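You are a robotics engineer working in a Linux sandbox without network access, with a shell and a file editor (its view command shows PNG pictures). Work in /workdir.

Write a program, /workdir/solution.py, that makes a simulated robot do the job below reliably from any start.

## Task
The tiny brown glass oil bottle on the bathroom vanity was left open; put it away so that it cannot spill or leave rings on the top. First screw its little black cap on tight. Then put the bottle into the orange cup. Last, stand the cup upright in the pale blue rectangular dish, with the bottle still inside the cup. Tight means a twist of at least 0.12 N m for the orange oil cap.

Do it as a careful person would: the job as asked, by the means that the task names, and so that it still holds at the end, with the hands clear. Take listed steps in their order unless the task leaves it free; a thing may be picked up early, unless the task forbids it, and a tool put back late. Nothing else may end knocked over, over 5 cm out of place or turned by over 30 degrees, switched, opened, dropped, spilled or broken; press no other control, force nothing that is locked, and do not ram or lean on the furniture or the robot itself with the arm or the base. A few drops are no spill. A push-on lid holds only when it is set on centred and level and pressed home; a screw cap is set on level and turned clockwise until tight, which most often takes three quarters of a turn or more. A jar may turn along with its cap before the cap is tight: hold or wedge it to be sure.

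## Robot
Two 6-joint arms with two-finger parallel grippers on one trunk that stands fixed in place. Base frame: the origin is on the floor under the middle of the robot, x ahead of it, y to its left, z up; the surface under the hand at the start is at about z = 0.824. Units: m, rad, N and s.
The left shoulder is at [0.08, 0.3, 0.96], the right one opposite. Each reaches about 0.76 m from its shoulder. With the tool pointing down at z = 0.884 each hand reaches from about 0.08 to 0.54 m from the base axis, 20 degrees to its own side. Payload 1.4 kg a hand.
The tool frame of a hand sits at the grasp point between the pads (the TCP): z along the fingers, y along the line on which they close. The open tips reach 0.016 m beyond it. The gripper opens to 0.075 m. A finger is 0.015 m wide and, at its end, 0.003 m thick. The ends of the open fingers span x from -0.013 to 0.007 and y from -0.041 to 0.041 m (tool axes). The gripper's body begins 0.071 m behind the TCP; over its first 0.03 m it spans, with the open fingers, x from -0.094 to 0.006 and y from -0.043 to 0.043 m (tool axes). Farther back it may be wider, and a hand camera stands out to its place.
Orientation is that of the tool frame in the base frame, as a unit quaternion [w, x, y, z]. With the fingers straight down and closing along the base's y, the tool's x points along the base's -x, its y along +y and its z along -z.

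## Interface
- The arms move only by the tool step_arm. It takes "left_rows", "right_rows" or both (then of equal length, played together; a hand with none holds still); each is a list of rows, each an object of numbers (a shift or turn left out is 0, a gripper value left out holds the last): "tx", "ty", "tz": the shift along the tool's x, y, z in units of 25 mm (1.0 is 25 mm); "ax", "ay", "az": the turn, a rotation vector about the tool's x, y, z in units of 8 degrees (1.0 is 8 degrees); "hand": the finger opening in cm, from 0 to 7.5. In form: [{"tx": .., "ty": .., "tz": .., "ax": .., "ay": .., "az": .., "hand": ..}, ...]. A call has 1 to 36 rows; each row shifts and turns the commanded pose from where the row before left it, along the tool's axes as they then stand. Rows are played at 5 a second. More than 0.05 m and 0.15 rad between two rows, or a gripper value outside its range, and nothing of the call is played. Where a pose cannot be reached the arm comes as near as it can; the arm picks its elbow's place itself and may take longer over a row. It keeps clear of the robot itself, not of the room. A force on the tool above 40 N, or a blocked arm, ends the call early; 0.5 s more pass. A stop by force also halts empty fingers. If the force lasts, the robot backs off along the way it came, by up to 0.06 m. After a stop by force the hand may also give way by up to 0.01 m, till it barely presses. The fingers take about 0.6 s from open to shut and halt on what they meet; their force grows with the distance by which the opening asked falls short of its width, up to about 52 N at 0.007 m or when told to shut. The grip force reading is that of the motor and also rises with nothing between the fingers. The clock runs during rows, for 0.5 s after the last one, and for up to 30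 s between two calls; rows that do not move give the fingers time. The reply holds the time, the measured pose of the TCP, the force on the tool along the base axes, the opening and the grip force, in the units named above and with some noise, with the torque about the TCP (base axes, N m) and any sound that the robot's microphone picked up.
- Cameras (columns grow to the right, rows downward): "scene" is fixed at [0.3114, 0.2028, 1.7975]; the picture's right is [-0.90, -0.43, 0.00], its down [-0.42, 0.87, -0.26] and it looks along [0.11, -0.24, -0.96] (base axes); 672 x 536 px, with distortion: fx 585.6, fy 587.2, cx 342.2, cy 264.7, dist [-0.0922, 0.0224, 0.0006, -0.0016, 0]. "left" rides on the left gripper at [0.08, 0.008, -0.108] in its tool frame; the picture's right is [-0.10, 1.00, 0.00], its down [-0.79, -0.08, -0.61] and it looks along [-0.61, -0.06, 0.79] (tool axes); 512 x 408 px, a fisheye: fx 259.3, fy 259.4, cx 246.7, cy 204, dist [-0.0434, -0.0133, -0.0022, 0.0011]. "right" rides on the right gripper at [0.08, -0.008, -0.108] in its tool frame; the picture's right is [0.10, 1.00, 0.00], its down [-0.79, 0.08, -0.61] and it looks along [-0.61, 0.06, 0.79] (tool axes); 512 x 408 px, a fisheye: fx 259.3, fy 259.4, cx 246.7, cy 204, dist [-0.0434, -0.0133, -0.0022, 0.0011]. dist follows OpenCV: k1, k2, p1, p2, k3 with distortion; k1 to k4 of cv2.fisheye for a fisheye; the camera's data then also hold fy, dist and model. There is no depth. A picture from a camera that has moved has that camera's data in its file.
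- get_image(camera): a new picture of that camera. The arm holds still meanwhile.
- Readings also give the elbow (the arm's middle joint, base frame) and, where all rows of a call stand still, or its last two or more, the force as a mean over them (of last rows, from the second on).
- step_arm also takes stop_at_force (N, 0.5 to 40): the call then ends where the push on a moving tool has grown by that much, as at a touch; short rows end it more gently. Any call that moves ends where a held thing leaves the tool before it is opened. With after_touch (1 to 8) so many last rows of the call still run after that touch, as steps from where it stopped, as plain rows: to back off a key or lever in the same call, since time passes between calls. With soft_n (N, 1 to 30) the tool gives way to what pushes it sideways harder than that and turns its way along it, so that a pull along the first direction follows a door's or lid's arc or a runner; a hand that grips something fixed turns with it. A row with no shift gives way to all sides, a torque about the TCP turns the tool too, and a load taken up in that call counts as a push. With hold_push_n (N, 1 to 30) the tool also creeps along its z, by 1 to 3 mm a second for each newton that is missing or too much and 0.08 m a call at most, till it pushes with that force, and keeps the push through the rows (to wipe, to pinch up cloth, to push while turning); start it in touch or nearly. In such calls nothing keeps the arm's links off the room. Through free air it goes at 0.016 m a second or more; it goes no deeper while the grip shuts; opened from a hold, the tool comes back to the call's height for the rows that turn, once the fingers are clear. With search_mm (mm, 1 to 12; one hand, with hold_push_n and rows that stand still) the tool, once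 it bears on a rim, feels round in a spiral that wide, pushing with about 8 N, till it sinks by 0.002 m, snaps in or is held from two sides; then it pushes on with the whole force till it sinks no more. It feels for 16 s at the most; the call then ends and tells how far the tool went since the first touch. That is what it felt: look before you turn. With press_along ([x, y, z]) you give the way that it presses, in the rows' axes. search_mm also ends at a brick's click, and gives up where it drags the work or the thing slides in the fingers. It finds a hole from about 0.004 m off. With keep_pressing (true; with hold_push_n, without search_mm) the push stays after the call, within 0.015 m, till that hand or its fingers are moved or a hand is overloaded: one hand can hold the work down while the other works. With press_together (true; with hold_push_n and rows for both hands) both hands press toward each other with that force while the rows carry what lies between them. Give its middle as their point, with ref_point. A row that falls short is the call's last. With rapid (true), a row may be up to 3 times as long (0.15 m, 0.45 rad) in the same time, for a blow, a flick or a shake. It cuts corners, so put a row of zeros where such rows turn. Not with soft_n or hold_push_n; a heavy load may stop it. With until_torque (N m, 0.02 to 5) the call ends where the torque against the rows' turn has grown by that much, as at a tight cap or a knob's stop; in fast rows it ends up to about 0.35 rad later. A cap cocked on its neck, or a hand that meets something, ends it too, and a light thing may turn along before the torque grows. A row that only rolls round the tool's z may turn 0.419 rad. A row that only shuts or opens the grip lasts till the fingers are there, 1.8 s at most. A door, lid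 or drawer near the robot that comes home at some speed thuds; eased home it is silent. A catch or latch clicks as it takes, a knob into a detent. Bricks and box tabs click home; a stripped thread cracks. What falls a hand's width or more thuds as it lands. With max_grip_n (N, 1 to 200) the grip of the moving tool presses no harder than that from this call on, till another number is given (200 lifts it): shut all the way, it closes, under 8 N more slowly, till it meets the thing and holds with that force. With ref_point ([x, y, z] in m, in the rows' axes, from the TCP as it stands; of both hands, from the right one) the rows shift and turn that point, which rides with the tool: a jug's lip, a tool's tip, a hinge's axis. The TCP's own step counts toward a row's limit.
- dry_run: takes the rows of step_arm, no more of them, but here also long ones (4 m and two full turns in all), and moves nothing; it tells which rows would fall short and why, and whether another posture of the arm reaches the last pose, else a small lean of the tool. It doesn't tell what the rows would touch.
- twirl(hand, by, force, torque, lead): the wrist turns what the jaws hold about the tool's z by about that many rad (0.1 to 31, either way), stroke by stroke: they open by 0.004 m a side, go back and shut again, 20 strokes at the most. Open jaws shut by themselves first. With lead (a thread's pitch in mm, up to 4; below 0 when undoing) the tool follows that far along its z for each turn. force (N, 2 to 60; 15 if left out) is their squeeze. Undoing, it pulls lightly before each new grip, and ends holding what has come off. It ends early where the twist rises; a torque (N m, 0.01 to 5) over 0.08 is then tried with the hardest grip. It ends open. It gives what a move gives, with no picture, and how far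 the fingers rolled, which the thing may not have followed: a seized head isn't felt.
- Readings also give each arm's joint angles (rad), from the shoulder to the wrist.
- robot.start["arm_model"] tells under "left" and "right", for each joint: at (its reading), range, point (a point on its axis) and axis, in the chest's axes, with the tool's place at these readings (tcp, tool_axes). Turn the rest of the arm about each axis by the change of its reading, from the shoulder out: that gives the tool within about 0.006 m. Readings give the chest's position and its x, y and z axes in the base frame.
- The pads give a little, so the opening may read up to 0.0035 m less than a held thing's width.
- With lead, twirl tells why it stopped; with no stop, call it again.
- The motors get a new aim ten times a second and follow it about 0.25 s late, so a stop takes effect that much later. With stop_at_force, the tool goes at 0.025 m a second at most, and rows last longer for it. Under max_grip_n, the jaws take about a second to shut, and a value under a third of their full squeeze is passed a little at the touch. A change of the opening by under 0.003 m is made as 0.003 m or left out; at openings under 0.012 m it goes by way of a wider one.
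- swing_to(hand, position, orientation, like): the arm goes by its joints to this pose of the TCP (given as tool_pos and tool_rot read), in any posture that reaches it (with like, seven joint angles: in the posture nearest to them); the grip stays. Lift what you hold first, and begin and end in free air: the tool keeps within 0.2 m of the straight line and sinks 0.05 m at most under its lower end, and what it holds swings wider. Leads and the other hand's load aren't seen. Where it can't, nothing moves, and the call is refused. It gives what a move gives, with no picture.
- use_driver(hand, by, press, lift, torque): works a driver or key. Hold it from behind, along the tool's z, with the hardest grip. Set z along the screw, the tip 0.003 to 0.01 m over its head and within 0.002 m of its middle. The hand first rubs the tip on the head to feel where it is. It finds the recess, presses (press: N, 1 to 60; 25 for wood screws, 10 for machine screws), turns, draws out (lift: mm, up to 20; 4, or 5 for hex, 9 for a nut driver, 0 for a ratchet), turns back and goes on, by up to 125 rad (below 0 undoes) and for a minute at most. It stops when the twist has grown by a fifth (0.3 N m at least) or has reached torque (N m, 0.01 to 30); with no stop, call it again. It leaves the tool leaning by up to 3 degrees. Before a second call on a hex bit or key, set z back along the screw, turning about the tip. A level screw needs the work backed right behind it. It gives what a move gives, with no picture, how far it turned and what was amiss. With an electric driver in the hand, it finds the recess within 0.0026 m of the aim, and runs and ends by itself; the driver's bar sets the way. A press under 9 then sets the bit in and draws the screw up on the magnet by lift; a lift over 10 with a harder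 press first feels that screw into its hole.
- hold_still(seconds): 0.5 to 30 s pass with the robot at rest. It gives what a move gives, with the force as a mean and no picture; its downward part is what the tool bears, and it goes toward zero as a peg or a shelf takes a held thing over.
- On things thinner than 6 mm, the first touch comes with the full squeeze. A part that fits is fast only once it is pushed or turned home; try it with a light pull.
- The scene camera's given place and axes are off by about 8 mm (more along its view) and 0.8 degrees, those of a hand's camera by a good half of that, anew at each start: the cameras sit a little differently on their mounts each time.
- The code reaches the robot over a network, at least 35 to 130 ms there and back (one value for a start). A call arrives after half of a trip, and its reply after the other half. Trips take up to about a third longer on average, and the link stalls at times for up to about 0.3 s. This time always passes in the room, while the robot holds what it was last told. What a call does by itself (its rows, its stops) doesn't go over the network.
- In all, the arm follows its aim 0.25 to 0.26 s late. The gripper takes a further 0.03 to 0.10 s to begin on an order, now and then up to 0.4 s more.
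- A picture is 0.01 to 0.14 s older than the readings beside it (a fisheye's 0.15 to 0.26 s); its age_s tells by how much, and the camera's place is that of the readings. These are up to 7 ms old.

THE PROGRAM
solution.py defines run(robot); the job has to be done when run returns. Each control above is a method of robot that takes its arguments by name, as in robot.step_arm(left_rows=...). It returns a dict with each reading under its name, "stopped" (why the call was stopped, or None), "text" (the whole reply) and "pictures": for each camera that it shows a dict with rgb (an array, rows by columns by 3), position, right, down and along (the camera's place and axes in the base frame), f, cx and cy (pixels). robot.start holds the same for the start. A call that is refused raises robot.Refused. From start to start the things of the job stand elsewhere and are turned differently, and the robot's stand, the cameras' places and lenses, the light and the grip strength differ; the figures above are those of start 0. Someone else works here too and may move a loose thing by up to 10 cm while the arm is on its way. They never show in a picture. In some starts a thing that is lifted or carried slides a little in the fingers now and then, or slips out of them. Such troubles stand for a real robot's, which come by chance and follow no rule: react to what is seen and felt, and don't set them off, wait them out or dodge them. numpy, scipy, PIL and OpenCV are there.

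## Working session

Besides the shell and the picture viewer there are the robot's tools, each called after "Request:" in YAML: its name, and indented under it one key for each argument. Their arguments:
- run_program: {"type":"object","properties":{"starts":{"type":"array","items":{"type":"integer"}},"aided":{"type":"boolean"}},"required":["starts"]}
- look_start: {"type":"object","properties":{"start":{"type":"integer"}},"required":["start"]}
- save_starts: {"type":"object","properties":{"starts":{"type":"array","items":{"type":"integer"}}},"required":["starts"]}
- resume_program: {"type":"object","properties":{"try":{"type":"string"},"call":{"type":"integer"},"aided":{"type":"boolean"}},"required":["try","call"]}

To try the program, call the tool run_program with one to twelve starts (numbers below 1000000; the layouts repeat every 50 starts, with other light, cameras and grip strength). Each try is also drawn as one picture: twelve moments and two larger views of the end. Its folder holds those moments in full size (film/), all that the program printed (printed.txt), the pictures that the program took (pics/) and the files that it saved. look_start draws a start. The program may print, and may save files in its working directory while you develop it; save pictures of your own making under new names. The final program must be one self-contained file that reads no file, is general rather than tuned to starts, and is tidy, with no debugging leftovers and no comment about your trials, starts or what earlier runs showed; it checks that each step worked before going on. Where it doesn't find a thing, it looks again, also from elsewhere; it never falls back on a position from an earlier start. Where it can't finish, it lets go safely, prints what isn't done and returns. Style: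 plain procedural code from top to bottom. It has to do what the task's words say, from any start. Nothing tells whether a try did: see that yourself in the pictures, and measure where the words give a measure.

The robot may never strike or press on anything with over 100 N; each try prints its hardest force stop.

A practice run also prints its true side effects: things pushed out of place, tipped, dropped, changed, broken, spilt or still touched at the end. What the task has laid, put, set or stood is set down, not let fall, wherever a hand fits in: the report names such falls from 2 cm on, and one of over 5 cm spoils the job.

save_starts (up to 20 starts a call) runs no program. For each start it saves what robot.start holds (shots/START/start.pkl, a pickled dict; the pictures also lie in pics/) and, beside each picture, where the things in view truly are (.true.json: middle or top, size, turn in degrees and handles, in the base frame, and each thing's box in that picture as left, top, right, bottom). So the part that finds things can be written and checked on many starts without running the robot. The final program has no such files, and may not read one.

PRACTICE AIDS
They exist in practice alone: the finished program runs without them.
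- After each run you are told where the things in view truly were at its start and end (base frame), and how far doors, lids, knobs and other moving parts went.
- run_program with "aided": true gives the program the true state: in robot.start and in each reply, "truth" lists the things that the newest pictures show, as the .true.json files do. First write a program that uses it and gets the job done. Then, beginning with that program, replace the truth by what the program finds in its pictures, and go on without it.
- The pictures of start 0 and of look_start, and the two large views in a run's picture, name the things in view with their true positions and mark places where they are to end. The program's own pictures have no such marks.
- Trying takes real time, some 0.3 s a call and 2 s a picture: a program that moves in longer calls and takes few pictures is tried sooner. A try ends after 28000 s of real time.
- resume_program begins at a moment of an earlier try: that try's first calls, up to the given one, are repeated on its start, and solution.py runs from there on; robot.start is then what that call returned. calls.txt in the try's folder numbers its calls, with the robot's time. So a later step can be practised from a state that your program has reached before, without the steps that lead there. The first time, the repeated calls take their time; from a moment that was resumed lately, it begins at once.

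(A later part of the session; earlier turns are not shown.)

Request:
run_program:
  starts: [1,2,4,5,6,7,8,9,10,11,13,14]
  aided: true

```text
start 1: the program ran to its end; ended at 408 s after 202 calls; force stops 0; side effects: none; picture: runs/021_start1/film.png
truly, at the start (base frame, m): orange oil bottle middle [0.352, -0.044, 0.858], turned 175.0 degrees; orange cup middle [0.521, 0.117, 0.872], turned 128.0 degrees; soap dish middle [0.445, -0.2, 0.839], turned 28.0 degrees; curling iron switch middle [0.429, -0.347, 0.866], slid to 0.0 (shut 0.0, open 0.012); curling iron middle [0.473, -0.391, 0.843], turned -45.0 degrees; water spray trigger middle [0.572, -0.31, 0.96], turned to -0.0 degrees (shut 0.0, open 22.0); hair dryer cord middle [0.397, -0.437, 0.927]; coil hair tie middle [0.366, -0.429, 0.974], turned 35.0 degrees; curling iron cord middle [0.489, -0.341, 0.719]; curling iron clamp middle [0.506, -0.424, 0.861], turned to -0.0 degrees (shut 0.0, open 20.0); water spray bottle middle [0.601, -0.327, 0.917], turned -120.0 degrees; orange oil cap middle [0.608, 0.17, 0.837], turned -45.0 degrees; glass ring dish middle [0.417, -0.481, 0.985], turned -45.0 degrees; fuchsia lipstick middle [0.343, -0.484, 0.995], turned -45.0 degrees; fuchsia lipstick cap middle [0.343, -0.484, 1.02], turned -45.0 degrees; beard wash bottle middle [0.681, -0.295, 0.899], turned -155.0 degrees
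truly, at the end (base frame, m): orange oil bottle middle [0.458, -0.207, 0.867], turned 172.0 degrees; orange cup middle [0.452, -0.198, 0.877], turned 100.0 degrees; soap dish middle [0.445, -0.2, 0.839], turned 28.0 degrees; coil hair tie middle [0.366, -0.429, 0.974], turned 35.0 degrees; hair dryer cord middle [0.397, -0.437, 0.927]; fuchsia lipstick middle [0.343, -0.484, 0.995], turned -45.0 degrees; curling iron switch middle [0.429, -0.347, 0.866], slid to 0.0 (shut 0.0, open 0.012); fuchsia lipstick cap middle [0.343, -0.484, 1.02], turned -45.0 degrees; orange oil cap middle [0.458, -0.207, 0.896], turned -92.0 degrees; glass ring dish middle [0.417, -0.481, 0.985], turned -45.0 degrees; coil hair tie middle [0.358, -0.53, 0.974], turned -5.0 degrees; curling iron middle [0.473, -0.391, 0.843], turned -45.0 degrees; curling iron clamp middle [0.506, -0.424, 0.861], turned to -0.0 degrees (shut 0.0, open 20.0); water spray trigger middle [0.572, -0.31, 0.96], turned to -0.0 degrees (shut 0.0, open 22.0); black claw clip middle [0.409, -0.57, 0.989], turned -30.0 degrees; coil hair tie middle [0.468, -0.539, 0.974], turned -45.0 degrees
truly, parts that move: curling iron switch slides from 0 (shut) to 12 (open) mm: 0 at the start, 0 to 0 on the way, 0 at the end; water spray trigger turns from 0 (shut) to 22 (open) degrees: -0 at the start, -0 to -0 on the way, -0 at the end; curling iron clamp turns from 0 (shut) to 20 (open) degrees: -0 at the start, -0 to -0 on the way, -0 at the end; beard wash pump slides from 0 (shut) to 14 (open) mm: -0 at the start, -0 to -0 on the way, -0 at the end; black claw clip jaw turns from 0 (shut) to 45 (open) degrees: -0 at the start, -0 to -0 on the way, -0 at the end; sink stopper slides from 0 (shut) to 6 (open) mm: 0 at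 the start, 0 to 0 on the way, 0 at the end; cold sink handle turns from 0 (shut) to 70 (open) degrees: 0 at the start, 0 to 0 on the way, 0 at the end; face mist spray button slides from 0 (shut) to 5 (open) mm: -0 at the start, -0 to -0 on the way, -0 at the end
done: the capped bottle stands in the cup, and the cup in the dish

start 2: the program ran to its end; ended at 471 s after 208 calls; force stops 0; side effects: none; picture: runs/021_start2/film.png
truly, at the start (base frame, m): orange oil bottle middle [0.482, 0.067, 0.858], turned -41.0 degrees; orange cup middle [0.588, 0.168, 0.872], turned -129.0 degrees; soap dish middle [0.414, -0.088, 0.839], turned -136.0 degrees; curling iron middle [0.508, -0.355, 0.843], turned -45.0 degrees; hair dryer cord middle [0.432, -0.401, 0.927]; coil hair tie middle [0.401, -0.394, 0.974], turned 35.0 degrees; curling iron clamp middle [0.542, -0.389, 0.861], turned to -0.0 degrees (shut 0.0, open 20.0); curling iron cord middle [0.525, -0.306, 0.719]; water spray trigger middle [0.607, -0.275, 0.96], turned to -0.0 degrees (shut 0.0, open 22.0); fuchsia lipstick middle [0.378, -0.449, 0.995], turned -45.0 degrees; glass ring dish middle [0.453, -0.445, 0.985], turned -45.0 degrees; water spray bottle middle [0.636, -0.291, 0.917], turned -120.0 degrees; fuchsia lipstick cap middle [0.378, -0.449, 1.02], turned -45.0 degrees; orange oil cap middle [0.643, 0.205, 0.837], turned -45.0 degrees; coil hair tie middle [0.393, -0.495, 0.974], turned -5.0 degrees; toilet flush lever middle [0.439, -0.482, 0.728], turned to -0.0 degrees (shut 0.0, open 32.0)
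truly, at the end (base frame, m): orange oil bottle middle [0.422, -0.098, 0.867], turned -61.0 degrees; orange cup middle [0.418, -0.094, 0.877], turned -163.0 degrees; soap dish middle [0.414, -0.088, 0.839], turned -136.0 degrees; coil hair tie middle [0.401, -0.394, 0.974], turned 35.0 degrees; fuchsia lipstick middle [0.378, -0.449, 0.995], turned -45.0 degrees; fuchsia lipstick cap middle [0.378, -0.449, 1.02], turned -45.0 degrees; hair dryer cord middle [0.432, -0.401, 0.927]; curling iron switch middle [0.465, -0.312, 0.866], slid to 0.0 (shut 0.0, open 0.012); coil hair tie middle [0.393, -0.495, 0.974], turned -5.0 degrees; glass ring dish middle [0.453, -0.445, 0.985], turned -45.0 degrees; orange oil cap middle [0.422, -0.098, 0.896], turned -100.0 degrees; curling iron middle [0.508, -0.355, 0.843], turned -45.0 degrees; black claw clip middle [0.444, -0.535, 0.989], turned -30.0 degrees; black claw clip jaw middle [0.433, -0.554, 0.985], turned to -0.0 degrees (shut 0.0, open 45.0); curling iron clamp middle [0.542, -0.389, 0.861], turned to -0.0 degrees (shut 0.0, open 20.0); coil hair tie middle [0.503, -0.503, 0.974], turned -45.0 degrees
truly, parts that move: curling iron clamp turns from 0 (shut) to 20 (open) degrees: -0 at the start, -0 to -0 on the way, -0 at the end; water spray trigger turns from 0 (shut) to 22 (open) degrees: -0 at the start, -0 to -0 on the way, -0 at the end; toilet flush lever turns from 0 (shut) to 32 (open) degrees: -0 at the start, -0 to -0 on the way, -0 at the end; curling iron switch slides from 0 (shut) to 12 (open) mm: 0 at the start, 0 to 0 on the way, 0 at the end; black claw clip jaw turns from 0 (shut) to 45 (open) degrees: -0 at the start, -0 to -0 on the way, -0 at the end; sink stopper slides from 0 (shut) to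 6 (open) mm: 0 at the start, 0 to 0 on the way, 0 at the end; cold sink handle turns from 0 (shut) to 70 (open) degrees: 0 at the start, 0 to 0 on the way, 0 at the end; beard wash pump slides from 0 (shut) to 14 (open) mm: -0 at the start, -0 to -0 on the way, -0 at the end
done: the capped bottle stands in the cup, and the cup in the dish

start 4: the program ran to its end; ended at 494 s after 226 calls; force stops 0; side effects: none; picture: runs/021_start4/film.png
truly, at the start (base frame, m): orange oil bottle middle [0.554, 0.054, 0.858], turned 148.0 degrees; orange cup middle [0.618, 0.151, 0.872], turned 47.0 degrees; soap dish middle [0.462, -0.082, 0.839], turned -78.0 degrees; coil hair tie middle [0.472, -0.394, 0.974], turned 35.0 degrees; hair dryer cord middle [0.503, -0.401, 0.927]; curling iron switch middle [0.535, -0.312, 0.866], slid to 0.0 (shut 0.0, open 0.012); fuchsia lipstick middle [0.449, -0.449, 0.995], turned -45.0 degrees; fuchsia lipstick cap middle [0.449, -0.449, 1.02], turned -45.0 degrees; coil hair tie middle [0.464, -0.495, 0.974], turned -5.0 degrees; glass ring dish middle [0.523, -0.445, 0.985], turned -45.0 degrees; curling iron middle [0.579, -0.355, 0.843], turned -45.0 degrees; toilet flush lever middle [0.51, -0.482, 0.728], turned to -0.0 degrees (shut 0.0, open 32.0); curling iron clamp middle [0.612, -0.389, 0.861], turned to -0.0 degrees (shut 0.0, open 20.0); black claw clip middle [0.515, -0.535, 0.989], turned -30.0 degrees; orange oil cap middle [0.714, 0.205, 0.837], turned -45.0 degrees; curling iron cord middle [0.595, -0.306, 0.719]
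truly, at the end (base frame, m): orange oil bottle middle [0.468, -0.089, 0.867], turned 132.0 degrees; orange cup middle [0.464, -0.085, 0.877], turned 17.0 degrees; soap dish middle [0.462, -0.082, 0.839], turned -79.0 degrees; coil hair tie middle [0.472, -0.394, 0.974], turned 35.0 degrees; fuchsia lipstick middle [0.449, -0.449, 0.995], turned -45.0 degrees; fuchsia lipstick cap middle [0.449, -0.449, 1.02], turned -45.0 degrees; hair dryer cord middle [0.503, -0.401, 0.927]; coil hair tie middle [0.464, -0.495, 0.974], turned -5.0 degrees; orange oil cap middle [0.468, -0.089, 0.896], turned -103.0 degrees; curling iron switch middle [0.535, -0.312, 0.866], slid to 0.0 (shut 0.0, open 0.012); glass ring dish middle [0.523, -0.445, 0.985], turned -45.0 degrees; hair dryer switch middle [0.271, -0.615, 1.021], slid to 0.0 (shut 0.0, open 0.018); curling iron middle [0.579, -0.355, 0.843], turned -45.0 degrees; black claw clip middle [0.515, -0.535, 0.989], turned -30.0 degrees; black claw clip jaw middle [0.503, -0.554, 0.985], turned to -0.0 degrees (shut 0.0, open 45.0); hair dryer middle [0.249, -0.654, 1.005], turned -135.0 degrees
truly, parts that move: curling iron switch slides from 0 (shut) to 12 (open) mm: 0 at the start, 0 to 0 on the way, 0 at the end; toilet flush lever turns from 0 (shut) to 32 (open) degrees: -0 at the start, -0 to -0 on the way, -0 at the end; curling iron clamp turns from 0 (shut) to 20 (open) degrees: -0 at the start, -0 to -0 on the way, -0 at the end; black claw clip jaw turns from 0 (shut) to 45 (open) degrees: -0 at the start, -0 to -0 on the way, -0 at the end; sink stopper slides from 0 (shut) to 6 (open) mm: 0 at the start, 0 to 0 on the way, 0 at the end; water spray trigger turns from 0 (shut) to 22 (open) degrees: -0 at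 the start, -0 to -0 on the way, -0 at the end; cold sink handle turns from 0 (shut) to 70 (open) degrees: 0 at the start, 0 to 0 on the way, 0 at the end; beard wash pump slides from 0 (shut) to 14 (open) mm: -0 at the start, -0 to -0 on the way, -0 at the end
done: the capped bottle stands in the cup, and the cup in the dish

start 5: the program ran to its end; ended at 797 s after 332 calls; force stops 0; side effects: none; picture: runs/021_start5/film.png
truly, at the start (base frame, m): orange oil bottle middle [0.444, -0.065, 0.858], turned -31.0 degrees; orange cup middle [0.568, 0.161, 0.872], turned -103.0 degrees; soap dish middle [0.489, -0.187, 0.839], turned -56.0 degrees; curling iron middle [0.508, -0.355, 0.843], turned -45.0 degrees; hair dryer cord middle [0.432, -0.401, 0.927]; coil hair tie middle [0.401, -0.394, 0.974], turned 35.0 degrees; curling iron clamp middle [0.542, -0.389, 0.861], turned to -0.0 degrees (shut 0.0, open 20.0); curling iron cord middle [0.525, -0.306, 0.719]; water spray trigger middle [0.607, -0.275, 0.96], turned to -0.0 degrees (shut 0.0, open 22.0); fuchsia lipstick middle [0.378, -0.449, 0.995], turned -45.0 degrees; glass ring dish middle [0.453, -0.445, 0.985], turned -45.0 degrees; water spray bottle middle [0.636, -0.291, 0.917], turned -120.0 degrees; fuchsia lipstick cap middle [0.378, -0.449, 1.02], turned -45.0 degrees; orange oil cap middle [0.643, 0.205, 0.837], turned -45.0 degrees; coil hair tie middle [0.393, -0.495, 0.974], turned -5.0 degrees; toilet flush lever middle [0.439, -0.482, 0.728], turned to -0.0 degrees (shut 0.0, open 32.0)
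truly, at the end (base frame, m): orange oil bottle middle [0.495, -0.195, 0.867], turned -39.0 degrees; orange cup middle [0.493, -0.195, 0.877], turned -135.0 degrees; soap dish middle [0.489, -0.187, 0.839], turned -56.0 degrees; coil hair tie middle [0.401, -0.394, 0.974], turned 35.0 degrees; fuchsia lipstick middle [0.378, -0.449, 0.995], turned -45.0 degrees; fuchsia lipstick cap middle [0.378, -0.449, 1.02], turned -45.0 degrees; hair dryer cord middle [0.432, -0.401, 0.927]; curling iron switch middle [0.465, -0.312, 0.866], slid to 0.0 (shut 0.0, open 0.012); coil hair tie middle [0.393, -0.495, 0.974], turned -5.0 degrees; glass ring dish middle [0.453, -0.445, 0.985], turned -45.0 degrees; orange oil cap middle [0.495, -0.195, 0.896], turned -99.0 degrees; curling iron middle [0.508, -0.355, 0.843], turned -45.0 degrees; black claw clip middle [0.444, -0.535, 0.989], turned -30.0 degrees; black claw clip jaw middle [0.433, -0.554, 0.985], turned to -0.0 degrees (shut 0.0, open 45.0); hair dryer switch middle [0.2, -0.615, 1.021], slid to 0.0 (shut 0.0, open 0.018); coil hair tie middle [0.503, -0.503, 0.974], turned -45.0 degrees
truly, parts that move: curling iron clamp turns from 0 (shut) to 20 (open) degrees: -0 at the start, -0 to -0 on the way, -0 at the end; water spray trigger turns from 0 (shut) to 22 (open) degrees: -0 at the start, -0 to -0 on the way, -0 at the end; toilet flush lever turns from 0 (shut) to 32 (open) degrees: -0 at the start, -0 to -0 on the way, -0 at the end; black claw clip jaw turns from 0 (shut) to 45 (open) degrees: -0 at the start, -0 to -0 on the way, -0 at the end; curling iron switch slides from 0 (shut) to 12 (open) mm: 0 at the start, 0 to 0 on the way, 0 at the end; beard wash pump slides from 0 (shut) to 14 (open) mm: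 -0 at the start, -0 to -0 on the way, -0 at the end; cold sink handle turns from 0 (shut) to 70 (open) degrees: 0 at the start, 0 to 0 on the way, 0 at the end; sink stopper slides from 0 (shut) to 6 (open) mm: 0 at the start, 0 to 0 on the way, 0 at the end
trouble: the cap does not go over the neck
done: the capped bottle stands in the cup, and the cup in the dish

start 6: the program ran to its end; ended at 371 s after 196 calls; force stops 0; side effects: none; picture: runs/021_start6/film.png
truly, at the start (base frame, m): orange oil bottle middle [0.479, -0.008, 0.858], turned -96.0 degrees; orange cup middle [0.583, 0.16, 0.872], turned -162.0 degrees; soap dish middle [0.464, -0.147, 0.839], turned 108.0 degrees; curling iron switch middle [0.465, -0.312, 0.866], slid to 0.0 (shut 0.0, open 0.012); curling iron middle [0.508, -0.355, 0.843], turned -45.0 degrees; hair dryer cord middle [0.432, -0.401, 0.927]; coil hair tie middle [0.401, -0.394, 0.974], turned 35.0 degrees; curling iron clamp middle [0.542, -0.389, 0.861], turned to -0.0 degrees (shut 0.0, open 20.0); curling iron cord middle [0.525, -0.306, 0.719]; water spray trigger middle [0.607, -0.275, 0.96], turned to -0.0 degrees (shut 0.0, open 22.0); fuchsia lipstick middle [0.378, -0.449, 0.995], turned -45.0 degrees; glass ring dish middle [0.453, -0.445, 0.985], turned -45.0 degrees; water spray bottle middle [0.636, -0.291, 0.917], turned -120.0 degrees; fuchsia lipstick cap middle [0.378, -0.449, 1.02], turned -45.0 degrees; orange oil cap middle [0.643, 0.205, 0.837], turned -45.0 degrees; coil hair tie middle [0.393, -0.495, 0.974], turned -5.0 degrees
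truly, at the end (base frame, m): orange oil bottle middle [0.447, 0.033, 0.858], turned -91.0 degrees; orange cup middle [0.583, 0.16, 0.872], turned -162.0 degrees; soap dish middle [0.464, -0.147, 0.839], turned 108.0 degrees; coil hair tie middle [0.401, -0.394, 0.974], turned 35.0 degrees; fuchsia lipstick middle [0.378, -0.449, 0.995], turned -45.0 degrees; fuchsia lipstick cap middle [0.378, -0.449, 1.02], turned -45.0 degrees; hair dryer cord middle [0.432, -0.401, 0.927]; curling iron switch middle [0.465, -0.312, 0.866], slid to 0.0 (shut 0.0, open 0.012); coil hair tie middle [0.393, -0.495, 0.974], turned -5.0 degrees; glass ring dish middle [0.453, -0.445, 0.985], turned -45.0 degrees; curling iron middle [0.508, -0.355, 0.843], turned -45.0 degrees; black claw clip middle [0.444, -0.535, 0.989], turned -30.0 degrees; black claw clip jaw middle [0.433, -0.554, 0.985], turned to -0.0 degrees (shut 0.0, open 45.0); coil hair tie middle [0.503, -0.503, 0.974], turned -45.0 degrees; curling iron clamp middle [0.542, -0.389, 0.861], turned to -0.0 degrees (shut 0.0, open 20.0); perfume bottle middle [0.442, -0.421, 1.247], turned -135.0 degrees
truly, parts that move: curling iron switch slides from 0 (shut) to 12 (open) mm: 0 at the start, 0 to 0 on the way, 0 at the end; curling iron clamp turns from 0 (shut) to 20 (open) degrees: -0 at the start, -0 to -0 on the way, -0 at the end; water spray trigger turns from 0 (shut) to 22 (open) degrees: -0 at the start, -0 to -0 on the way, -0 at the end; toilet flush lever turns from 0 (shut) to 32 (open) degrees: -0 at the start, -0 to -0 on the way, -0 at the end; black claw clip jaw turns from 0 (shut) to 45 (open) degrees: -0 at the start, -0 to -0 on the way, -0 at the end; sink stopper slides from 0 (shut) to 6 (open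) mm: 0 at the start, 0 to 0 on the way, 0 at the end; beard wash pump slides from 0 (shut) to 14 (open) mm: -0 at the start, -0 to -0 on the way, -0 at the end; cold sink handle turns from 0 (shut) to 70 (open) degrees: 0 at the start, 0 to 0 on the way, 0 at the end
trouble: something has been moved
trouble: something has been moved
trouble: something has been moved
trouble: something has been moved
trouble: something has been moved
trouble: something has been moved
trouble: something has been moved
trouble: something has been moved
trouble: something has been moved
trouble: something has been moved
not done: cap on, cap tight, bottle in cup, cup in dish

start 7: the program ran to its end; ended at 416 s after 201 calls; force stops 0; side effects: none; picture: runs/021_start7/film.png
truly, at the start (base frame, m): orange oil bottle middle [0.442, -0.067, 0.858], turned -141.0 degrees; orange cup middle [0.513, 0.098, 0.872], turned 37.0 degrees; soap dish middle [0.482, -0.181, 0.839], turned -36.0 degrees; curling iron middle [0.508, -0.355, 0.843], turned -45.0 degrees; hair dryer cord middle [0.432, -0.401, 0.927]; coil hair tie middle [0.401, -0.394, 0.974], turned 35.0 degrees; curling iron clamp middle [0.542, -0.389, 0.861], turned to -0.0 degrees (shut 0.0, open 20.0); curling iron cord middle [0.525, -0.306, 0.719]; water spray trigger middle [0.607, -0.275, 0.96], turned to -0.0 degrees (shut 0.0, open 22.0); fuchsia lipstick middle [0.378, -0.449, 0.995], turned -45.0 degrees; glass ring dish middle [0.453, -0.445, 0.985], turned -45.0 degrees; water spray bottle middle [0.636, -0.291, 0.917], turned -120.0 degrees; fuchsia lipstick cap middle [0.378, -0.449, 1.02], turned -45.0 degrees; orange oil cap middle [0.643, 0.205, 0.837], turned -45.0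 degrees; coil hair tie middle [0.393, -0.495, 0.974], turned -5.0 degrees; toilet flush lever middle [0.439, -0.482, 0.728], turned to -0.0 degrees (shut 0.0, open 32.0)
truly, at the end (base frame, m): orange oil bottle middle [0.49, -0.187, 0.867], turned -143.0 degrees; orange cup middle [0.488, -0.185, 0.877], turned 11.0 degrees; soap dish middle [0.482, -0.181, 0.839], turned -36.0 degrees; coil hair tie middle [0.401, -0.394, 0.974], turned 35.0 degrees; fuchsia lipstick middle [0.378, -0.449, 0.995], turned -45.0 degrees; fuchsia lipstick cap middle [0.378, -0.449, 1.02], turned -45.0 degrees; hair dryer cord middle [0.432, -0.401, 0.927]; curling iron switch middle [0.465, -0.312, 0.866], slid to 0.0 (shut 0.0, open 0.012); coil hair tie middle [0.393, -0.495, 0.974], turned -5.0 degrees; glass ring dish middle [0.453, -0.445, 0.985], turned -45.0 degrees; orange oil cap middle [0.49, -0.187, 0.896], turned -144.0 degrees; curling iron middle [0.508, -0.355, 0.843], turned -45.0 degrees; black claw clip middle [0.444, -0.535, 0.989], turned -30.0 degrees; black claw clip jaw middle [0.433, -0.554, 0.985], turned to -0.0 degrees (shut 0.0, open 45.0); curling iron clamp middle [0.542, -0.389, 0.861], turned to -0.0 degrees (shut 0.0, open 20.0); coil hair tie middle [0.503, -0.503, 0.974], turned -45.0 degrees
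truly, parts that move: curling iron clamp turns from 0 (shut) to 20 (open) degrees: -0 at the start, -0 to -0 on the way, -0 at the end; water spray trigger turns from 0 (shut) to 22 (open) degrees: -0 at the start, -0 to -0 on the way, -0 at the end; toilet flush lever turns from 0 (shut) to 32 (open) degrees: -0 at the start, -0 to -0 on the way, -0 at the end; black claw clip jaw turns from 0 (shut) to 45 (open) degrees: -0 at the start, -0 to -0 on the way, -0 at the end; curling iron switch slides from 0 (shut) to 12 (open) mm: 0 at the start, 0 to 0 on the way, 0 at the end; hair dryer switch slides from 0 (shut) to 18 (open) mm: 0 at the start, 0 to 0 on the way, 0 at the end; beard wash pump slides from 0 (shut) to 14 (open) mm: -0 at the start, -0 to -0 on the way, -0 at the end; sink stopper slides from 0 (shut) to 6 (open) mm: 0 at the start, 0 to 0 on the way, 0 at the end
done: the capped bottle stands in the cup, and the cup in the dish

start 8: the program ran to its end; ended at 424 s after 203 calls; force stops 0; side effects: none; picture: runs/021_start8/film.png
truly, at the start (base frame, m): orange oil bottle middle [0.426, 0.025, 0.858], turned -172.0 degrees; orange cup middle [0.588, 0.168, 0.872], turned -145.0 degrees; soap dish middle [0.428, -0.125, 0.839], turned -19.0 degrees; curling iron middle [0.508, -0.355, 0.843], turned -45.0 degrees; hair dryer cord middle [0.432, -0.401, 0.927]; coil hair tie middle [0.401, -0.394, 0.974], turned 35.0 degrees; curling iron clamp middle [0.542, -0.389, 0.861], turned to -0.0 degrees (shut 0.0, open 20.0); curling iron cord middle [0.525, -0.306, 0.719]; water spray trigger middle [0.607, -0.275, 0.96], turned to -0.0 degrees (shut 0.0, open 22.0); fuchsia lipstick middle [0.378, -0.449, 0.995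], turned -45.0 degrees; glass ring dish middle [0.453, -0.445, 0.985], turned -45.0 degrees; water spray bottle middle [0.636, -0.291, 0.917], turned -120.0 degrees; fuchsia lipstick cap middle [0.378, -0.449, 1.02], turned -45.0 degrees; orange oil cap middle [0.643, 0.205, 0.837], turned -45.0 degrees; coil hair tie middle [0.393, -0.495, 0.974], turned -5.0 degrees; toilet flush lever middle [0.439, -0.482, 0.728], turned to -0.0 degrees (shut 0.0, open 32.0)
truly, at the end (base frame, m): orange oil bottle middle [0.436, -0.131, 0.867], turned 175.0 degrees; orange cup middle [0.429, -0.124, 0.877], turned -179.0 degrees; soap dish middle [0.428, -0.125, 0.839], turned -19.0 degrees; coil hair tie middle [0.401, -0.394, 0.974], turned 35.0 degrees; fuchsia lipstick middle [0.378, -0.449, 0.995], turned -45.0 degrees; fuchsia lipstick cap middle [0.378, -0.449, 1.02], turned -45.0 degrees; hair dryer cord middle [0.432, -0.401, 0.927]; curling iron switch middle [0.465, -0.312, 0.866], slid to 0.0 (shut 0.0, open 0.012); orange oil cap middle [0.436, -0.131, 0.896], turned -145.0 degrees; coil hair tie middle [0.393, -0.495, 0.974], turned -5.0 degrees; glass ring dish middle [0.453, -0.445, 0.985], turned -45.0 degrees; curling iron middle [0.508, -0.355, 0.843], turned -45.0 degrees; black claw clip middle [0.444, -0.535, 0.989], turned -30.0 degrees; black claw clip jaw middle [0.433, -0.554, 0.985], turned to -0.0 degrees (shut 0.0, open 45.0); curling iron clamp middle [0.542, -0.389, 0.861], turned to -0.0 degrees (shut 0.0, open 20.0); coil hair tie middle [0.503, -0.503, 0.974], turned -45.0 degrees
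truly, parts that move: curling iron clamp turns from 0 (shut) to 20 (open) degrees: -0 at the start, -0 to -0 on the way, -0 at the end; water spray trigger turns from 0 (shut) to 22 (open) degrees: -0 at the start, -0 to -0 on the way, -0 at the end; toilet flush lever turns from 0 (shut) to 32 (open) degrees: -0 at the start, -0 to -0 on the way, -0 at the end; black claw clip jaw turns from 0 (shut) to 45 (open) degrees: -0 at the start, -0 to -0 on the way, -0 at the end; curling iron switch slides from 0 (shut) to 12 (open) mm: 0 at the start, 0 to 0 on the way, 0 at the end; sink stopper slides from 0 (shut) to 6 (open) mm: 0 at the start, 0 to 0 on the way, 0 at the end; beard wash pump slides from 0 (shut) to 14 (open) mm: -0 at the start, -0 to -0 on the way, -0 at the end; cold sink handle turns from 0 (shut) to 70 (open) degrees: 0 at the start, 0 to 0 on the way, 0 at the end
done: the capped bottle stands in the cup, and the cup in the dish

start 9: the program ran to its end; ended at 698 s after 309 calls; force stops 0; side effects: orange oil/cap on the floor; orange oil broken; picture: runs/021_start9/film.png
truly, at the start (base frame, m): orange oil bottle middle [0.487, 0.098, 0.858], turned -126.0 degrees; orange cup middle [0.553, 0.134, 0.872], turned 44.0 degrees; soap dish middle [0.491, -0.143, 0.839], turned -44.0 degrees; curling iron middle [0.508, -0.355, 0.843], turned -45.0 degrees; hair dryer cord middle [0.432, -0.401, 0.927]; coil hair tie middle [0.401, -0.394, 0.974], turned 35.0 degrees; curling iron clamp middle [0.542, -0.389, 0.861], turned to -0.0 degrees (shut 0.0, open 20.0); curling iron cord middle [0.525, -0.306, 0.719]; water spray trigger middle [0.607, -0.275, 0.96], turned to -0.0 degrees (shut 0.0, open 22.0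); fuchsia lipstick middle [0.378, -0.449, 0.995], turned -45.0 degrees; glass ring dish middle [0.453, -0.445, 0.985], turned -45.0 degrees; water spray bottle middle [0.636, -0.291, 0.917], turned -120.0 degrees; fuchsia lipstick cap middle [0.378, -0.449, 1.02], turned -45.0 degrees; orange oil cap middle [0.643, 0.205, 0.837], turned -45.0 degrees; toilet flush lever middle [0.439, -0.482, 0.728], turned to -0.0 degrees (shut 0.0, open 32.0); beard wash bottle middle [0.716, -0.26, 0.899], turned -155.0 degrees
truly, at the end (base frame, m): orange oil bottle middle [13.521, -1.007, -59.981], turned 80.0 degrees; orange cup middle [0.558, 0.137, 0.872], turned 39.0 degrees; soap dish middle [0.491, -0.143, 0.839], turned -44.0 degrees; coil hair tie middle [0.401, -0.394, 0.974], turned 35.0 degrees; fuchsia lipstick middle [0.378, -0.449, 0.995], turned -45.0 degrees; fuchsia lipstick cap middle [0.378, -0.449, 1.02], turned -45.0 degrees; hair dryer cord middle [0.432, -0.401, 0.927]; curling iron switch middle [0.465, -0.312, 0.866], slid to 0.0 (shut 0.0, open 0.012); coil hair tie middle [0.393, -0.495, 0.974], turned -5.0 degrees; glass ring dish middle [0.453, -0.445, 0.985], turned -45.0 degrees; curling iron middle [0.508, -0.355, 0.843], turned -45.0 degrees; black claw clip middle [0.444, -0.535, 0.989], turned -30.0 degrees; black claw clip jaw middle [0.433, -0.554, 0.985], turned to -0.0 degrees (shut 0.0, open 45.0); curling iron clamp middle [0.542, -0.389, 0.861], turned to -0.0 degrees (shut 0.0, open 20.0); coil hair tie middle [0.503, -0.503, 0.974], turned -45.0 degrees; water spray trigger middle [0.607, -0.275, 0.96], turned to -0.0 degrees (shut 0.0, open 22.0)
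truly, parts that move: curling iron clamp turns from 0 (shut) to 20 (open) degrees: -0 at the start, -0 to -0 on the way, -0 at the end; water spray trigger turns from 0 (shut) to 22 (open) degrees: -0 at the start, -0 to -0 on the way, -0 at the end; toilet flush lever turns from 0 (shut) to 32 (open) degrees: -0 at the start, -0 to -0 on the way, -0 at the end; beard wash pump slides from 0 (shut) to 14 (open) mm: -0 at the start, -0 to -0 on the way, -0 at the end; curling iron switch slides from 0 (shut) to 12 (open) mm: 0 at the start, 0 to 0 on the way, 0 at the end; sink stopper slides from 0 (shut) to 6 (open) mm: 0 at the start, 0 to 0 on the way, 0 at the end; black claw clip jaw turns from 0 (shut) to 45 (open) degrees: -0 at the start, -0 to -0 on the way, -0 at the end; cold sink handle turns from 0 (shut) to 70 (open) degrees: 0 at the start, 0 to 0 on the way, 0 at the end
trouble: the cap does not go over the neck
trouble while letting go: the left hand was stopped on its way (stopped in row 8 (left hand): the held thing left the tool; the commanded pose is now the measured one)
trouble: the bottle is not to be seen standing on the top
trouble: the bottle is not to be seen standing on the top
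trouble: the bottle is not to be seen standing on the top
trouble: the bottle is not to be seen standing on the top
trouble: the bottle is not to be seen standing on the top
trouble: the bottle is not to be seen standing on the top
trouble: the bottle is not to be seen standing on the top
trouble: the bottle is not to be seen standing on the top
trouble: the bottle is not to be seen standing on the top
not done: cap on, cap tight, bottle in cup, cup in dish

start 10: the program ran to its end; ended at 161 s after 111 calls; force stops 2, the hardest at 40 N; side effects: none; picture: runs/021_start10/film.png
truly, at the start (base frame, m): orange oil bottle middle [0.448, -0.025, 0.858], turned -117.0 degrees; orange cup middle [0.573, 0.156, 0.872], turned -83.0 degrees; soap dish middle [0.457, -0.164, 0.839], turned 138.0 degrees; curling iron middle [0.508, -0.355, 0.843], turned -45.0 degrees; hair dryer cord middle [0.432, -0.401, 0.927]; coil hair tie middle [0.401, -0.394, 0.974], turned 35.0 degrees; curling iron clamp middle [0.542, -0.389, 0.861], turned to -0.0 degrees (shut 0.0, open 20.0); curling iron cord middle [0.525, -0.306, 0.719]; water spray trigger middle [0.607, -0.275, 0.96], turned to -0.0 degrees (shut 0.0, open 22.0); fuchsia lipstick middle [0.378, -0.449, 0.995], turned -45.0 degrees; glass ring dish middle [0.453, -0.445, 0.985], turned -45.0 degrees; water spray bottle middle [0.636, -0.291, 0.917], turned -120.0 degrees; fuchsia lipstick cap middle [0.378, -0.449, 1.02], turned -45.0 degrees; orange oil cap middle [0.643, 0.205, 0.837], turned -45.0 degrees; coil hair tie middle [0.393, -0.495, 0.974], turned -5.0 degrees; toilet flush lever middle [0.439, -0.482, 0.728], turned to -0.0 degrees (shut 0.0, open 32.0)
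truly, at the end (base frame, m): orange oil bottle middle [0.448, -0.025, 0.858], turned -117.0 degrees; orange cup middle [0.573, 0.156, 0.872], turned -83.0 degrees; soap dish middle [0.457, -0.164, 0.839], turned 138.0 degrees; coil hair tie middle [0.401, -0.394, 0.974], turned 35.0 degrees; fuchsia lipstick cap middle [0.378, -0.449, 1.02], turned -45.0 degrees; fuchsia lipstick middle [0.378, -0.449, 0.995], turned -45.0 degrees; hair dryer cord middle [0.432, -0.401, 0.927]; glass ring dish middle [0.453, -0.445, 0.985], turned -45.0 degrees; curling iron switch middle [0.465, -0.312, 0.866], slid to 0.0 (shut 0.0, open 0.012); coil hair tie middle [0.393, -0.495, 0.974], turned -5.0 degrees; curling iron middle [0.508, -0.355, 0.843], turned -45.0 degrees; black claw clip middle [0.444, -0.535, 0.989], turned -30.0 degrees; black claw clip jaw middle [0.433, -0.554, 0.985], turned to -0.0 degrees (shut 0.0, open 45.0); coil hair tie middle [0.503, -0.503, 0.974], turned -45.0 degrees; perfume bottle middle [0.442, -0.421, 1.247], turned -135.0 degrees; curling iron clamp middle [0.542, -0.389, 0.861], turned to -0.0 degrees (shut 0.0, open 20.0)
truly, parts that move: curling iron clamp turns from 0 (shut) to 20 (open) degrees: -0 at the start, -0 to -0 on the way, -0 at the end; water spray trigger turns from 0 (shut) to 22 (open) degrees: -0 at the start, -0 to -0 on the way, -0 at the end; toilet flush lever turns from 0 (shut) to 32 (open) degrees: -0 at the start, -0 to -0 on the way, -0 at the end; perfume spray button slides from 0 (shut) to 5 (open) mm: -0 at the start, -0 to -0 on the way, -0 at the end; curling iron switch slides from 0 (shut) to 12 (open) mm: 0 at the start, 0 to 0 on the way, 0 at the end; beard wash pump slides from 0 (shut) to 14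 (open) mm: -0 at the start, -0 to -0 on the way, -0 at the end; black claw clip jaw turns from 0 (shut) to 45 (open) degrees: -0 at the start, -0 to -0 on the way, -0 at the end; hair dryer switch slides from 0 (shut) to 18 (open) mm: 0 at the start, 0 to 0 on the way, 0 at the end
trouble: the cup is not to be seen standing on the top
trouble: the cup is not to be seen standing on the top
trouble: the right hand was stopped on its way (stopped in row 5 (right hand): the force on the tool passed its limit at 40 N (the readings are from after the stop); the commanded pose is now the measured one)
trouble: the right hand was stopped on its way (stopped in row 7 (right hand): the arm was blocked (forearm on something outside); the commanded pose is now the measured one)
trouble: the right hand was stopped on its way (stopped in row 7 (right hand): the arm was blocked (forearm on something outside); the commanded pose is now the measured one)
trouble: the right hand was stopped on its way (stopped in row 6 (right hand): the arm was blocked (forearm on something outside); the commanded pose is now the measured one)
trouble: the right hand was stopped on its way (stopped in row 5 (right hand): the force on the tool passed its limit at 40 N (the readings are from after the stop); the commanded pose is now the measured one)
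trouble: the right hand was stopped on its way (stopped in row 7 (right hand): the arm was blocked; the commanded pose is now the measured one)
trouble: the right hand was stopped on its way (stopped in row 7 (right hand): the arm was blocked (forearm on something outside); the commanded pose is now the measured one)
trouble: the right hand was stopped on its way (stopped in row 7 (right hand): the arm was blocked (forearm on something outside); the commanded pose is now the measured one)
not done: things found, cap on, cap tight, bottle in cup, cup in dish

start 11: the program ran to its end; ended at 425 s after 196 calls; force stops 0; side effects: none; picture: runs/021_start11/film.png
truly, at the start (base frame, m): orange oil bottle middle [0.462, 0.076, 0.858], turned 173.0 degrees; orange cup middle [0.573, 0.165, 0.872], turned 149.0 degrees; soap dish middle [0.495, -0.17, 0.839], turned -45.0 degrees; curling iron middle [0.508, -0.355, 0.843], turned -45.0 degrees; hair dryer cord middle [0.432, -0.401, 0.927]; curling iron clamp middle [0.542, -0.389, 0.861], turned to -0.0 degrees (shut 0.0, open 20.0); curling iron cord middle [0.525, -0.306, 0.719]; water spray trigger middle [0.607, -0.275, 0.96], turned to -0.0 degrees (shut 0.0, open 22.0); fuchsia lipstick middle [0.378, -0.449, 0.995], turned -45.0 degrees; glass ring dish middle [0.453, -0.445, 0.985], turned -45.0 degrees; water spray bottle middle [0.636, -0.291, 0.917], turned -120.0 degrees; fuchsia lipstick cap middle [0.378, -0.449, 1.02], turned -45.0 degrees; orange oil cap middle [0.643, 0.205, 0.837], turned -45.0 degrees; coil hair tie middle [0.393, -0.495, 0.974], turned -5.0 degrees; toilet flush lever middle [0.439, -0.482, 0.728], turned to -0.0 degrees (shut 0.0, open 32.0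); coil hair tie middle [0.503, -0.503, 0.974], turned -45.0 degrees
truly, at the end (base frame, m): orange oil bottle middle [0.492, -0.171, 0.867], turned 153.0 degrees; orange cup middle [0.491, -0.17, 0.877], turned 117.0 degrees; soap dish middle [0.495, -0.17, 0.839], turned -45.0 degrees; coil hair tie middle [0.401, -0.394, 0.974], turned 35.0 degrees; fuchsia lipstick middle [0.378, -0.449, 0.995], turned -45.0 degrees; fuchsia lipstick cap middle [0.378, -0.449, 1.02], turned -45.0 degrees; hair dryer cord middle [0.432, -0.401, 0.927]; coil hair tie middle [0.393, -0.495, 0.974], turned -5.0 degrees; curling iron switch middle [0.465, -0.312, 0.866], slid to 0.0 (shut 0.0, open 0.012); glass ring dish middle [0.453, -0.445, 0.985], turned -45.0 degrees; orange oil cap middle [0.492, -0.171, 0.896], turned -81.0 degrees; curling iron middle [0.508, -0.355, 0.843], turned -45.0 degrees; black claw clip middle [0.444, -0.535, 0.989], turned -30.0 degrees; black claw clip jaw middle [0.433, -0.554, 0.985], turned to -0.0 degrees (shut 0.0, open 45.0); hair dryer switch middle [0.2, -0.615, 1.021], slid to 0.0 (shut 0.0, open 0.018); coil hair tie middle [0.503, -0.503, 0.974], turned -45.0 degrees
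truly, parts that move: curling iron clamp turns from 0 (shut) to 20 (open) degrees: -0 at the start, -0 to -0 on the way, -0 at the end; water spray trigger turns from 0 (shut) to 22 (open) degrees: -0 at the start, -0 to -0 on the way, -0 at the end; toilet flush lever turns from 0 (shut) to 32 (open) degrees: -0 at the start, -0 to -0 on the way, -0 at the end; black claw clip jaw turns from 0 (shut) to 45 (open) degrees: -0 at the start, -0 to -0 on the way, -0 at the end; curling iron switch slides from 0 (shut) to 12 (open) mm: 0 at the start, 0 to 0 on the way, 0 at the end; sink stopper slides from 0 (shut) to 6 (open) mm: 0 at the start, 0 to 0 on the way, 0 at the end; cold sink handle turns from 0 (shut) to 70 (open) degrees: 0 at the start, 0 to 0 on the way, 0 at the end; beard wash pump slides from 0 (shut) to 14 (open) mm: -0 at the start, -0 to -0 on the way, -0 at the end
done: the capped bottle stands in the cup, and the cup in the dish

start 13: the program ran to its end; ended at 400 s after 185 calls; force stops 0; side effects: none; picture: runs/021_start13/film.png
truly, at the start (base frame, m): orange oil bottle middle [0.435, 0.052, 0.858], turned 103.0 degrees; orange cup middle [0.506, 0.083, 0.872], turned 40.0 degrees; soap dish middle [0.453, -0.141, 0.839], turned -53.0 degrees; curling iron middle [0.508, -0.355, 0.843], turned -45.0 degrees; hair dryer cord middle [0.432, -0.401, 0.927]; coil hair tie middle [0.401, -0.394, 0.974], turned 35.0 degrees; curling iron clamp middle [0.542, -0.389, 0.861], turned to -0.0 degrees (shut 0.0, open 20.0); curling iron cord middle [0.525, -0.306, 0.719]; water spray trigger middle [0.607, -0.275, 0.96], turned to -0.0 degrees (shut 0.0, open 22.0); glass ring dish middle [0.453, -0.445,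 0.985], turned -45.0 degrees; water spray bottle middle [0.636, -0.291, 0.917], turned -120.0 degrees; orange oil cap middle [0.643, 0.205, 0.837], turned -45.0 degrees; toilet flush lever middle [0.439, -0.482, 0.728], turned to -0.0 degrees (shut 0.0, open 32.0); coil hair tie middle [0.503, -0.503, 0.974], turned -45.0 degrees; beard wash bottle middle [0.716, -0.26, 0.899], turned -155.0 degrees; beard wash pump middle [0.713, -0.253, 0.997], slid to -0.0 (shut 0.0, open 0.014)
truly, at the end (base frame, m): orange oil bottle middle [0.465, -0.14, 0.867], turned 80.0 degrees; orange cup middle [0.457, -0.143, 0.877], turned 22.0 degrees; soap dish middle [0.453, -0.141, 0.839], turned -53.0 degrees; coil hair tie middle [0.401, -0.394, 0.974], turned 35.0 degrees; fuchsia lipstick middle [0.378, -0.449, 0.995], turned -45.0 degrees; fuchsia lipstick cap middle [0.378, -0.449, 1.02], turned -45.0 degrees; hair dryer cord middle [0.432, -0.401, 0.927]; curling iron switch middle [0.465, -0.312, 0.866], slid to 0.0 (shut 0.0, open 0.012); coil hair tie middle [0.393, -0.495, 0.974], turned -5.0 degrees; glass ring dish middle [0.453, -0.445, 0.985], turned -45.0 degrees; orange oil cap middle [0.465, -0.14, 0.896], turned -136.0 degrees; curling iron middle [0.508, -0.355, 0.843], turned -45.0 degrees; black claw clip middle [0.444, -0.535, 0.989], turned -30.0 degrees; black claw clip jaw middle [0.433, -0.554, 0.985], turned to -0.0 degrees (shut 0.0, open 45.0); coil hair tie middle [0.503, -0.503, 0.974], turned -45.0 degrees; curling iron clamp middle [0.542, -0.389, 0.861], turned to -0.0 degrees (shut 0.0, open 20.0)
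truly, parts that move: curling iron clamp turns from 0 (shut) to 20 (open) degrees: -0 at the start, -0 to -0 on the way, -0 at the end; water spray trigger turns from 0 (shut) to 22 (open) degrees: -0 at the start, -0 to -0 on the way, -0 at the end; toilet flush lever turns from 0 (shut) to 32 (open) degrees: -0 at the start, -0 to -0 on the way, -0 at the end; beard wash pump slides from 0 (shut) to 14 (open) mm: -0 at the start, -0 to -0 on the way, -0 at the end; curling iron switch slides from 0 (shut) to 12 (open) mm: 0 at the start, 0 to 0 on the way, 0 at the end; sink stopper slides from 0 (shut) to 6 (open) mm: 0 at the start, 0 to 0 on the way, 0 at the end; black claw clip jaw turns from 0 (shut) to 45 (open) degrees: -0 at the start, -0 to -0 on the way, -0 at the end; hair dryer switch slides from 0 (shut) to 18 (open) mm: 0 at the start, 0 to 0 on the way, 0 at the end
done: the capped bottle stands in the cup, and the cup in the dish

start 14: the program ran to its end; ended at 541 s after 261 calls; force stops 0; side effects: none; picture: runs/021_start14/film.png
truly, at the start (base frame, m): orange oil bottle middle [0.474, -0.062, 0.858], turned 163.0 degrees; orange cup middle [0.526, 0.054, 0.872], turned 54.0 degrees; soap dish middle [0.524, -0.223, 0.839], turned -65.0 degrees; coil hair tie middle [0.436, -0.429, 0.974], turned 35.0 degrees; hair dryer cord middle [0.467, -0.437, 0.927]; fuchsia lipstick middle [0.414, -0.484, 0.995], turned -45.0 degrees; curling iron middle [0.543, -0.391, 0.843], turned -45.0 degrees; glass ring dish middle [0.488, -0.481, 0.985], turned -45.0 degrees; coil hair tie middle [0.429, -0.53, 0.974], turned -5.0 degrees; curling iron clamp middle [0.577, -0.424, 0.861], turned to -0.0 degrees (shut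 0.0, open 20.0); curling iron cord middle [0.56, -0.341, 0.719]; orange oil cap middle [0.679, 0.17, 0.837], turned -45.0 degrees; toilet flush lever middle [0.474, -0.518, 0.728], turned to -0.0 degrees (shut 0.0, open 32.0); water spray trigger middle [0.642, -0.31, 0.96], turned to -0.0 degrees (shut 0.0, open 22.0); coil hair tie middle [0.539, -0.539, 0.974], turned -45.0 degrees; water spray bottle middle [0.672, -0.327, 0.917], turned -120.0 degrees
truly, at the end (base frame, m): orange oil bottle middle [0.524, -0.222, 0.867], turned 147.0 degrees; orange cup middle [0.523, -0.22, 0.877], turned 29.0 degrees; soap dish middle [0.524, -0.223, 0.839], turned -65.0 degrees; coil hair tie middle [0.436, -0.429, 0.974], turned 35.0 degrees; fuchsia lipstick middle [0.414, -0.484, 0.995], turned -45.0 degrees; fuchsia lipstick cap middle [0.414, -0.484, 1.02], turned -45.0 degrees; hair dryer cord middle [0.467, -0.437, 0.927]; curling iron switch middle [0.5, -0.347, 0.866], slid to 0.0 (shut 0.0, open 0.012); orange oil cap middle [0.524, -0.222, 0.896], turned -143.0 degrees; coil hair tie middle [0.429, -0.53, 0.974], turned -5.0 degrees; glass ring dish middle [0.488, -0.481, 0.985], turned -45.0 degrees; curling iron middle [0.543, -0.391, 0.843], turned -45.0 degrees; black claw clip middle [0.479, -0.57, 0.989], turned -30.0 degrees; curling iron clamp middle [0.577, -0.424, 0.861], turned to -0.0 degrees (shut 0.0, open 20.0); black claw clip jaw middle [0.468, -0.59, 0.985], turned to -0.0 degrees (shut 0.0, open 45.0); perfume bottle middle [0.477, -0.456, 1.247], turned -135.0 degrees
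truly, parts that move: curling iron clamp turns from 0 (shut) to 20 (open) degrees: -0 at the start, -0 to -0 on the way, -0 at the end; toilet flush lever turns from 0 (shut) to 32 (open) degrees: -0 at the start, -0 to -0 on the way, -0 at the end; water spray trigger turns from 0 (shut) to 22 (open) degrees: -0 at the start, -0 to -0 on the way, -0 at the end; curling iron switch slides from 0 (shut) to 12 (open) mm: 0 at the start, 0 to 0 on the way, 0 at the end; sink stopper slides from 0 (shut) to 6 (open) mm: 0 at the start, 0 to 0 on the way, 0 at the end; black claw clip jaw turns from 0 (shut) to 45 (open) degrees: -0 at the start, -0 to -0 on the way, -0 at the end; hair dryer switch slides from 0 (shut) to 18 (open) mm: 0 at the start, 0 to 0 on the way, 0 at the end; beard wash pump slides from 0 (shut) to 14 (open) mm: -0 at the start, -0 to -0 on the way, -0 at the end
trouble: the bottle cannot be held where it stands
done: the capped bottle stands in the cup, and the cup in the dish
```

```bash
cd /workdir && cp solution.py best_v2.py
for k in 1 2 4 7 8 11 13 14; do echo "== $k"; awk '/> seat_cap/{f=1} /> twist_cap/{f=0} f' runs/021_start$k/dev.txt | grep "ease" | awk '{n++; l[n]=$0} END{print n" eases"; for(i=n-2;i<=n;i++) print l[i]}' | cut -c1-120; done
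```

```text
== 1
10 eases
   ease -0.0 rel [-0.3  0.6 -4.1] ctr [-2.2  0.3 34.1] TRUE [-6. -1. 35.] 15 0
   ease 0.1 rel [ 3.5  0.7 -7.3] ctr [ 1.7  0.3 30.9] TRUE [ 0.  0. 31.] 1 1
   ease 0.7 rel [ 0.7  0.4 -7.6] ctr [ 1.   0.1 30.8] TRUE [ 0. -1. 31.] 0 1
== 2
10 eases
   ease -16.4 rel [ 3.7  0.1 -2. ] ctr [ 6.2  0.4 36.2] TRUE [ 6.  1. 35.] 19 0
   ease -0.0 rel [-1.8  0.  -4.1] ctr [ 0.7  0.3 34. ] TRUE [ 2. -0. 33.] 18 0
   ease -3.4 rel [-1.  -0.1 -6.1] ctr [-0.7  0.2 32.4] TRUE [ 0.  0. 31.] 0 0
== 4
11 eases
   ease 0.1 rel [-0.2  1.7 -3.2] ctr [ 1.9  2.1 35. ] TRUE [ 3.  1. 35.] 15 0
   ease -0.1 rel [-4.   0.9 -6.6] ctr [-2.   1.3 31.6] TRUE [ 0.  0. 31.] 0 1
   ease -2.7 rel [-2.5  1.  -7. ] ctr [-2.8  1.5 31.5] TRUE [-1.  0. 31.] 1 0
== 7
11 eases
   ease 0.3 rel [-2.4 -0.3 -2.7] ctr [-4.6 -0.5 35.5] TRUE [-7.  0. 36.] 16 0
   ease 0.0 rel [ 3.3  0.5 -6. ] ctr [ 1.1  0.2 32.2] TRUE [ 0.  0. 31.] 1 1
   ease 0.5 rel [ 0.4 -0.4 -5.9] ctr [ 0.4 -0.6 32.6] TRUE [ 0.  0. 31.] 0 0
== 8
10 eases
   ease -18.0 rel [-4.2  0.4 -0.4] ctr [-6.2  0.6 37.8] TRUE [-6.  1. 36.] 16 0
   ease -0.1 rel [ 0.8 -0.4 -3.6] ctr [-1.2 -0.1 34.6] TRUE [ 0.  0. 32.] 5 0
   ease -0.3 rel [-1.6 -0.9 -3.4] ctr [-1.5 -0.6 35.1] TRUE [ 1.  0. 32.] 6 0
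== 11
21 eases
   ease -19.2 rel [-0.3  0.9 -2.8] ctr [ 2.2  1.4 35.3] TRUE [ 2.  0. 33.] 16 0
   ease -1.1 rel [-2.4  0.8 -4.4] ctr [-0.   1.4 33.8] TRUE [ 0.  0. 31.] 0 1
   ease -2.8 rel [-1.8  1.1 -4.5] ctr [-1.7  1.6 34. ] TRUE [ 0.  0. 31.] 1 1
== 13
12 eases
   ease 0.1 rel [-1.5 -1.2 -1. ] ctr [-3.5 -0.7 37.2] TRUE [-5.  0. 36.] 14 0
   ease 0.0 rel [ 4.2 -0.7 -4.7] ctr [ 2.2 -0.2 33.5] TRUE [ 0.  0. 32.] 6 1
   ease -2.1 rel [ 0.6 -1.9 -6.1] ctr [ 1.  -1.4 32.4] TRUE [ 0.  0. 31.] 1 0
== 14
11 eases
   ease -0.1 rel [ 0.9  0.1 -1. ] ctr [ 3.2  0.5 37.2] TRUE [ 5. -1. 36.] 16 0
   ease -0.0 rel [-5.4  0.9 -4.2] ctr [-3.1  1.3 34. ] TRUE [ 0.  0. 31.] 0 0
   ease -4.6 rel [-2.3  0.6 -6.1] ctr [-2.1  1.  32.4] TRUE [ 0.  0. 31.] 0 0
```

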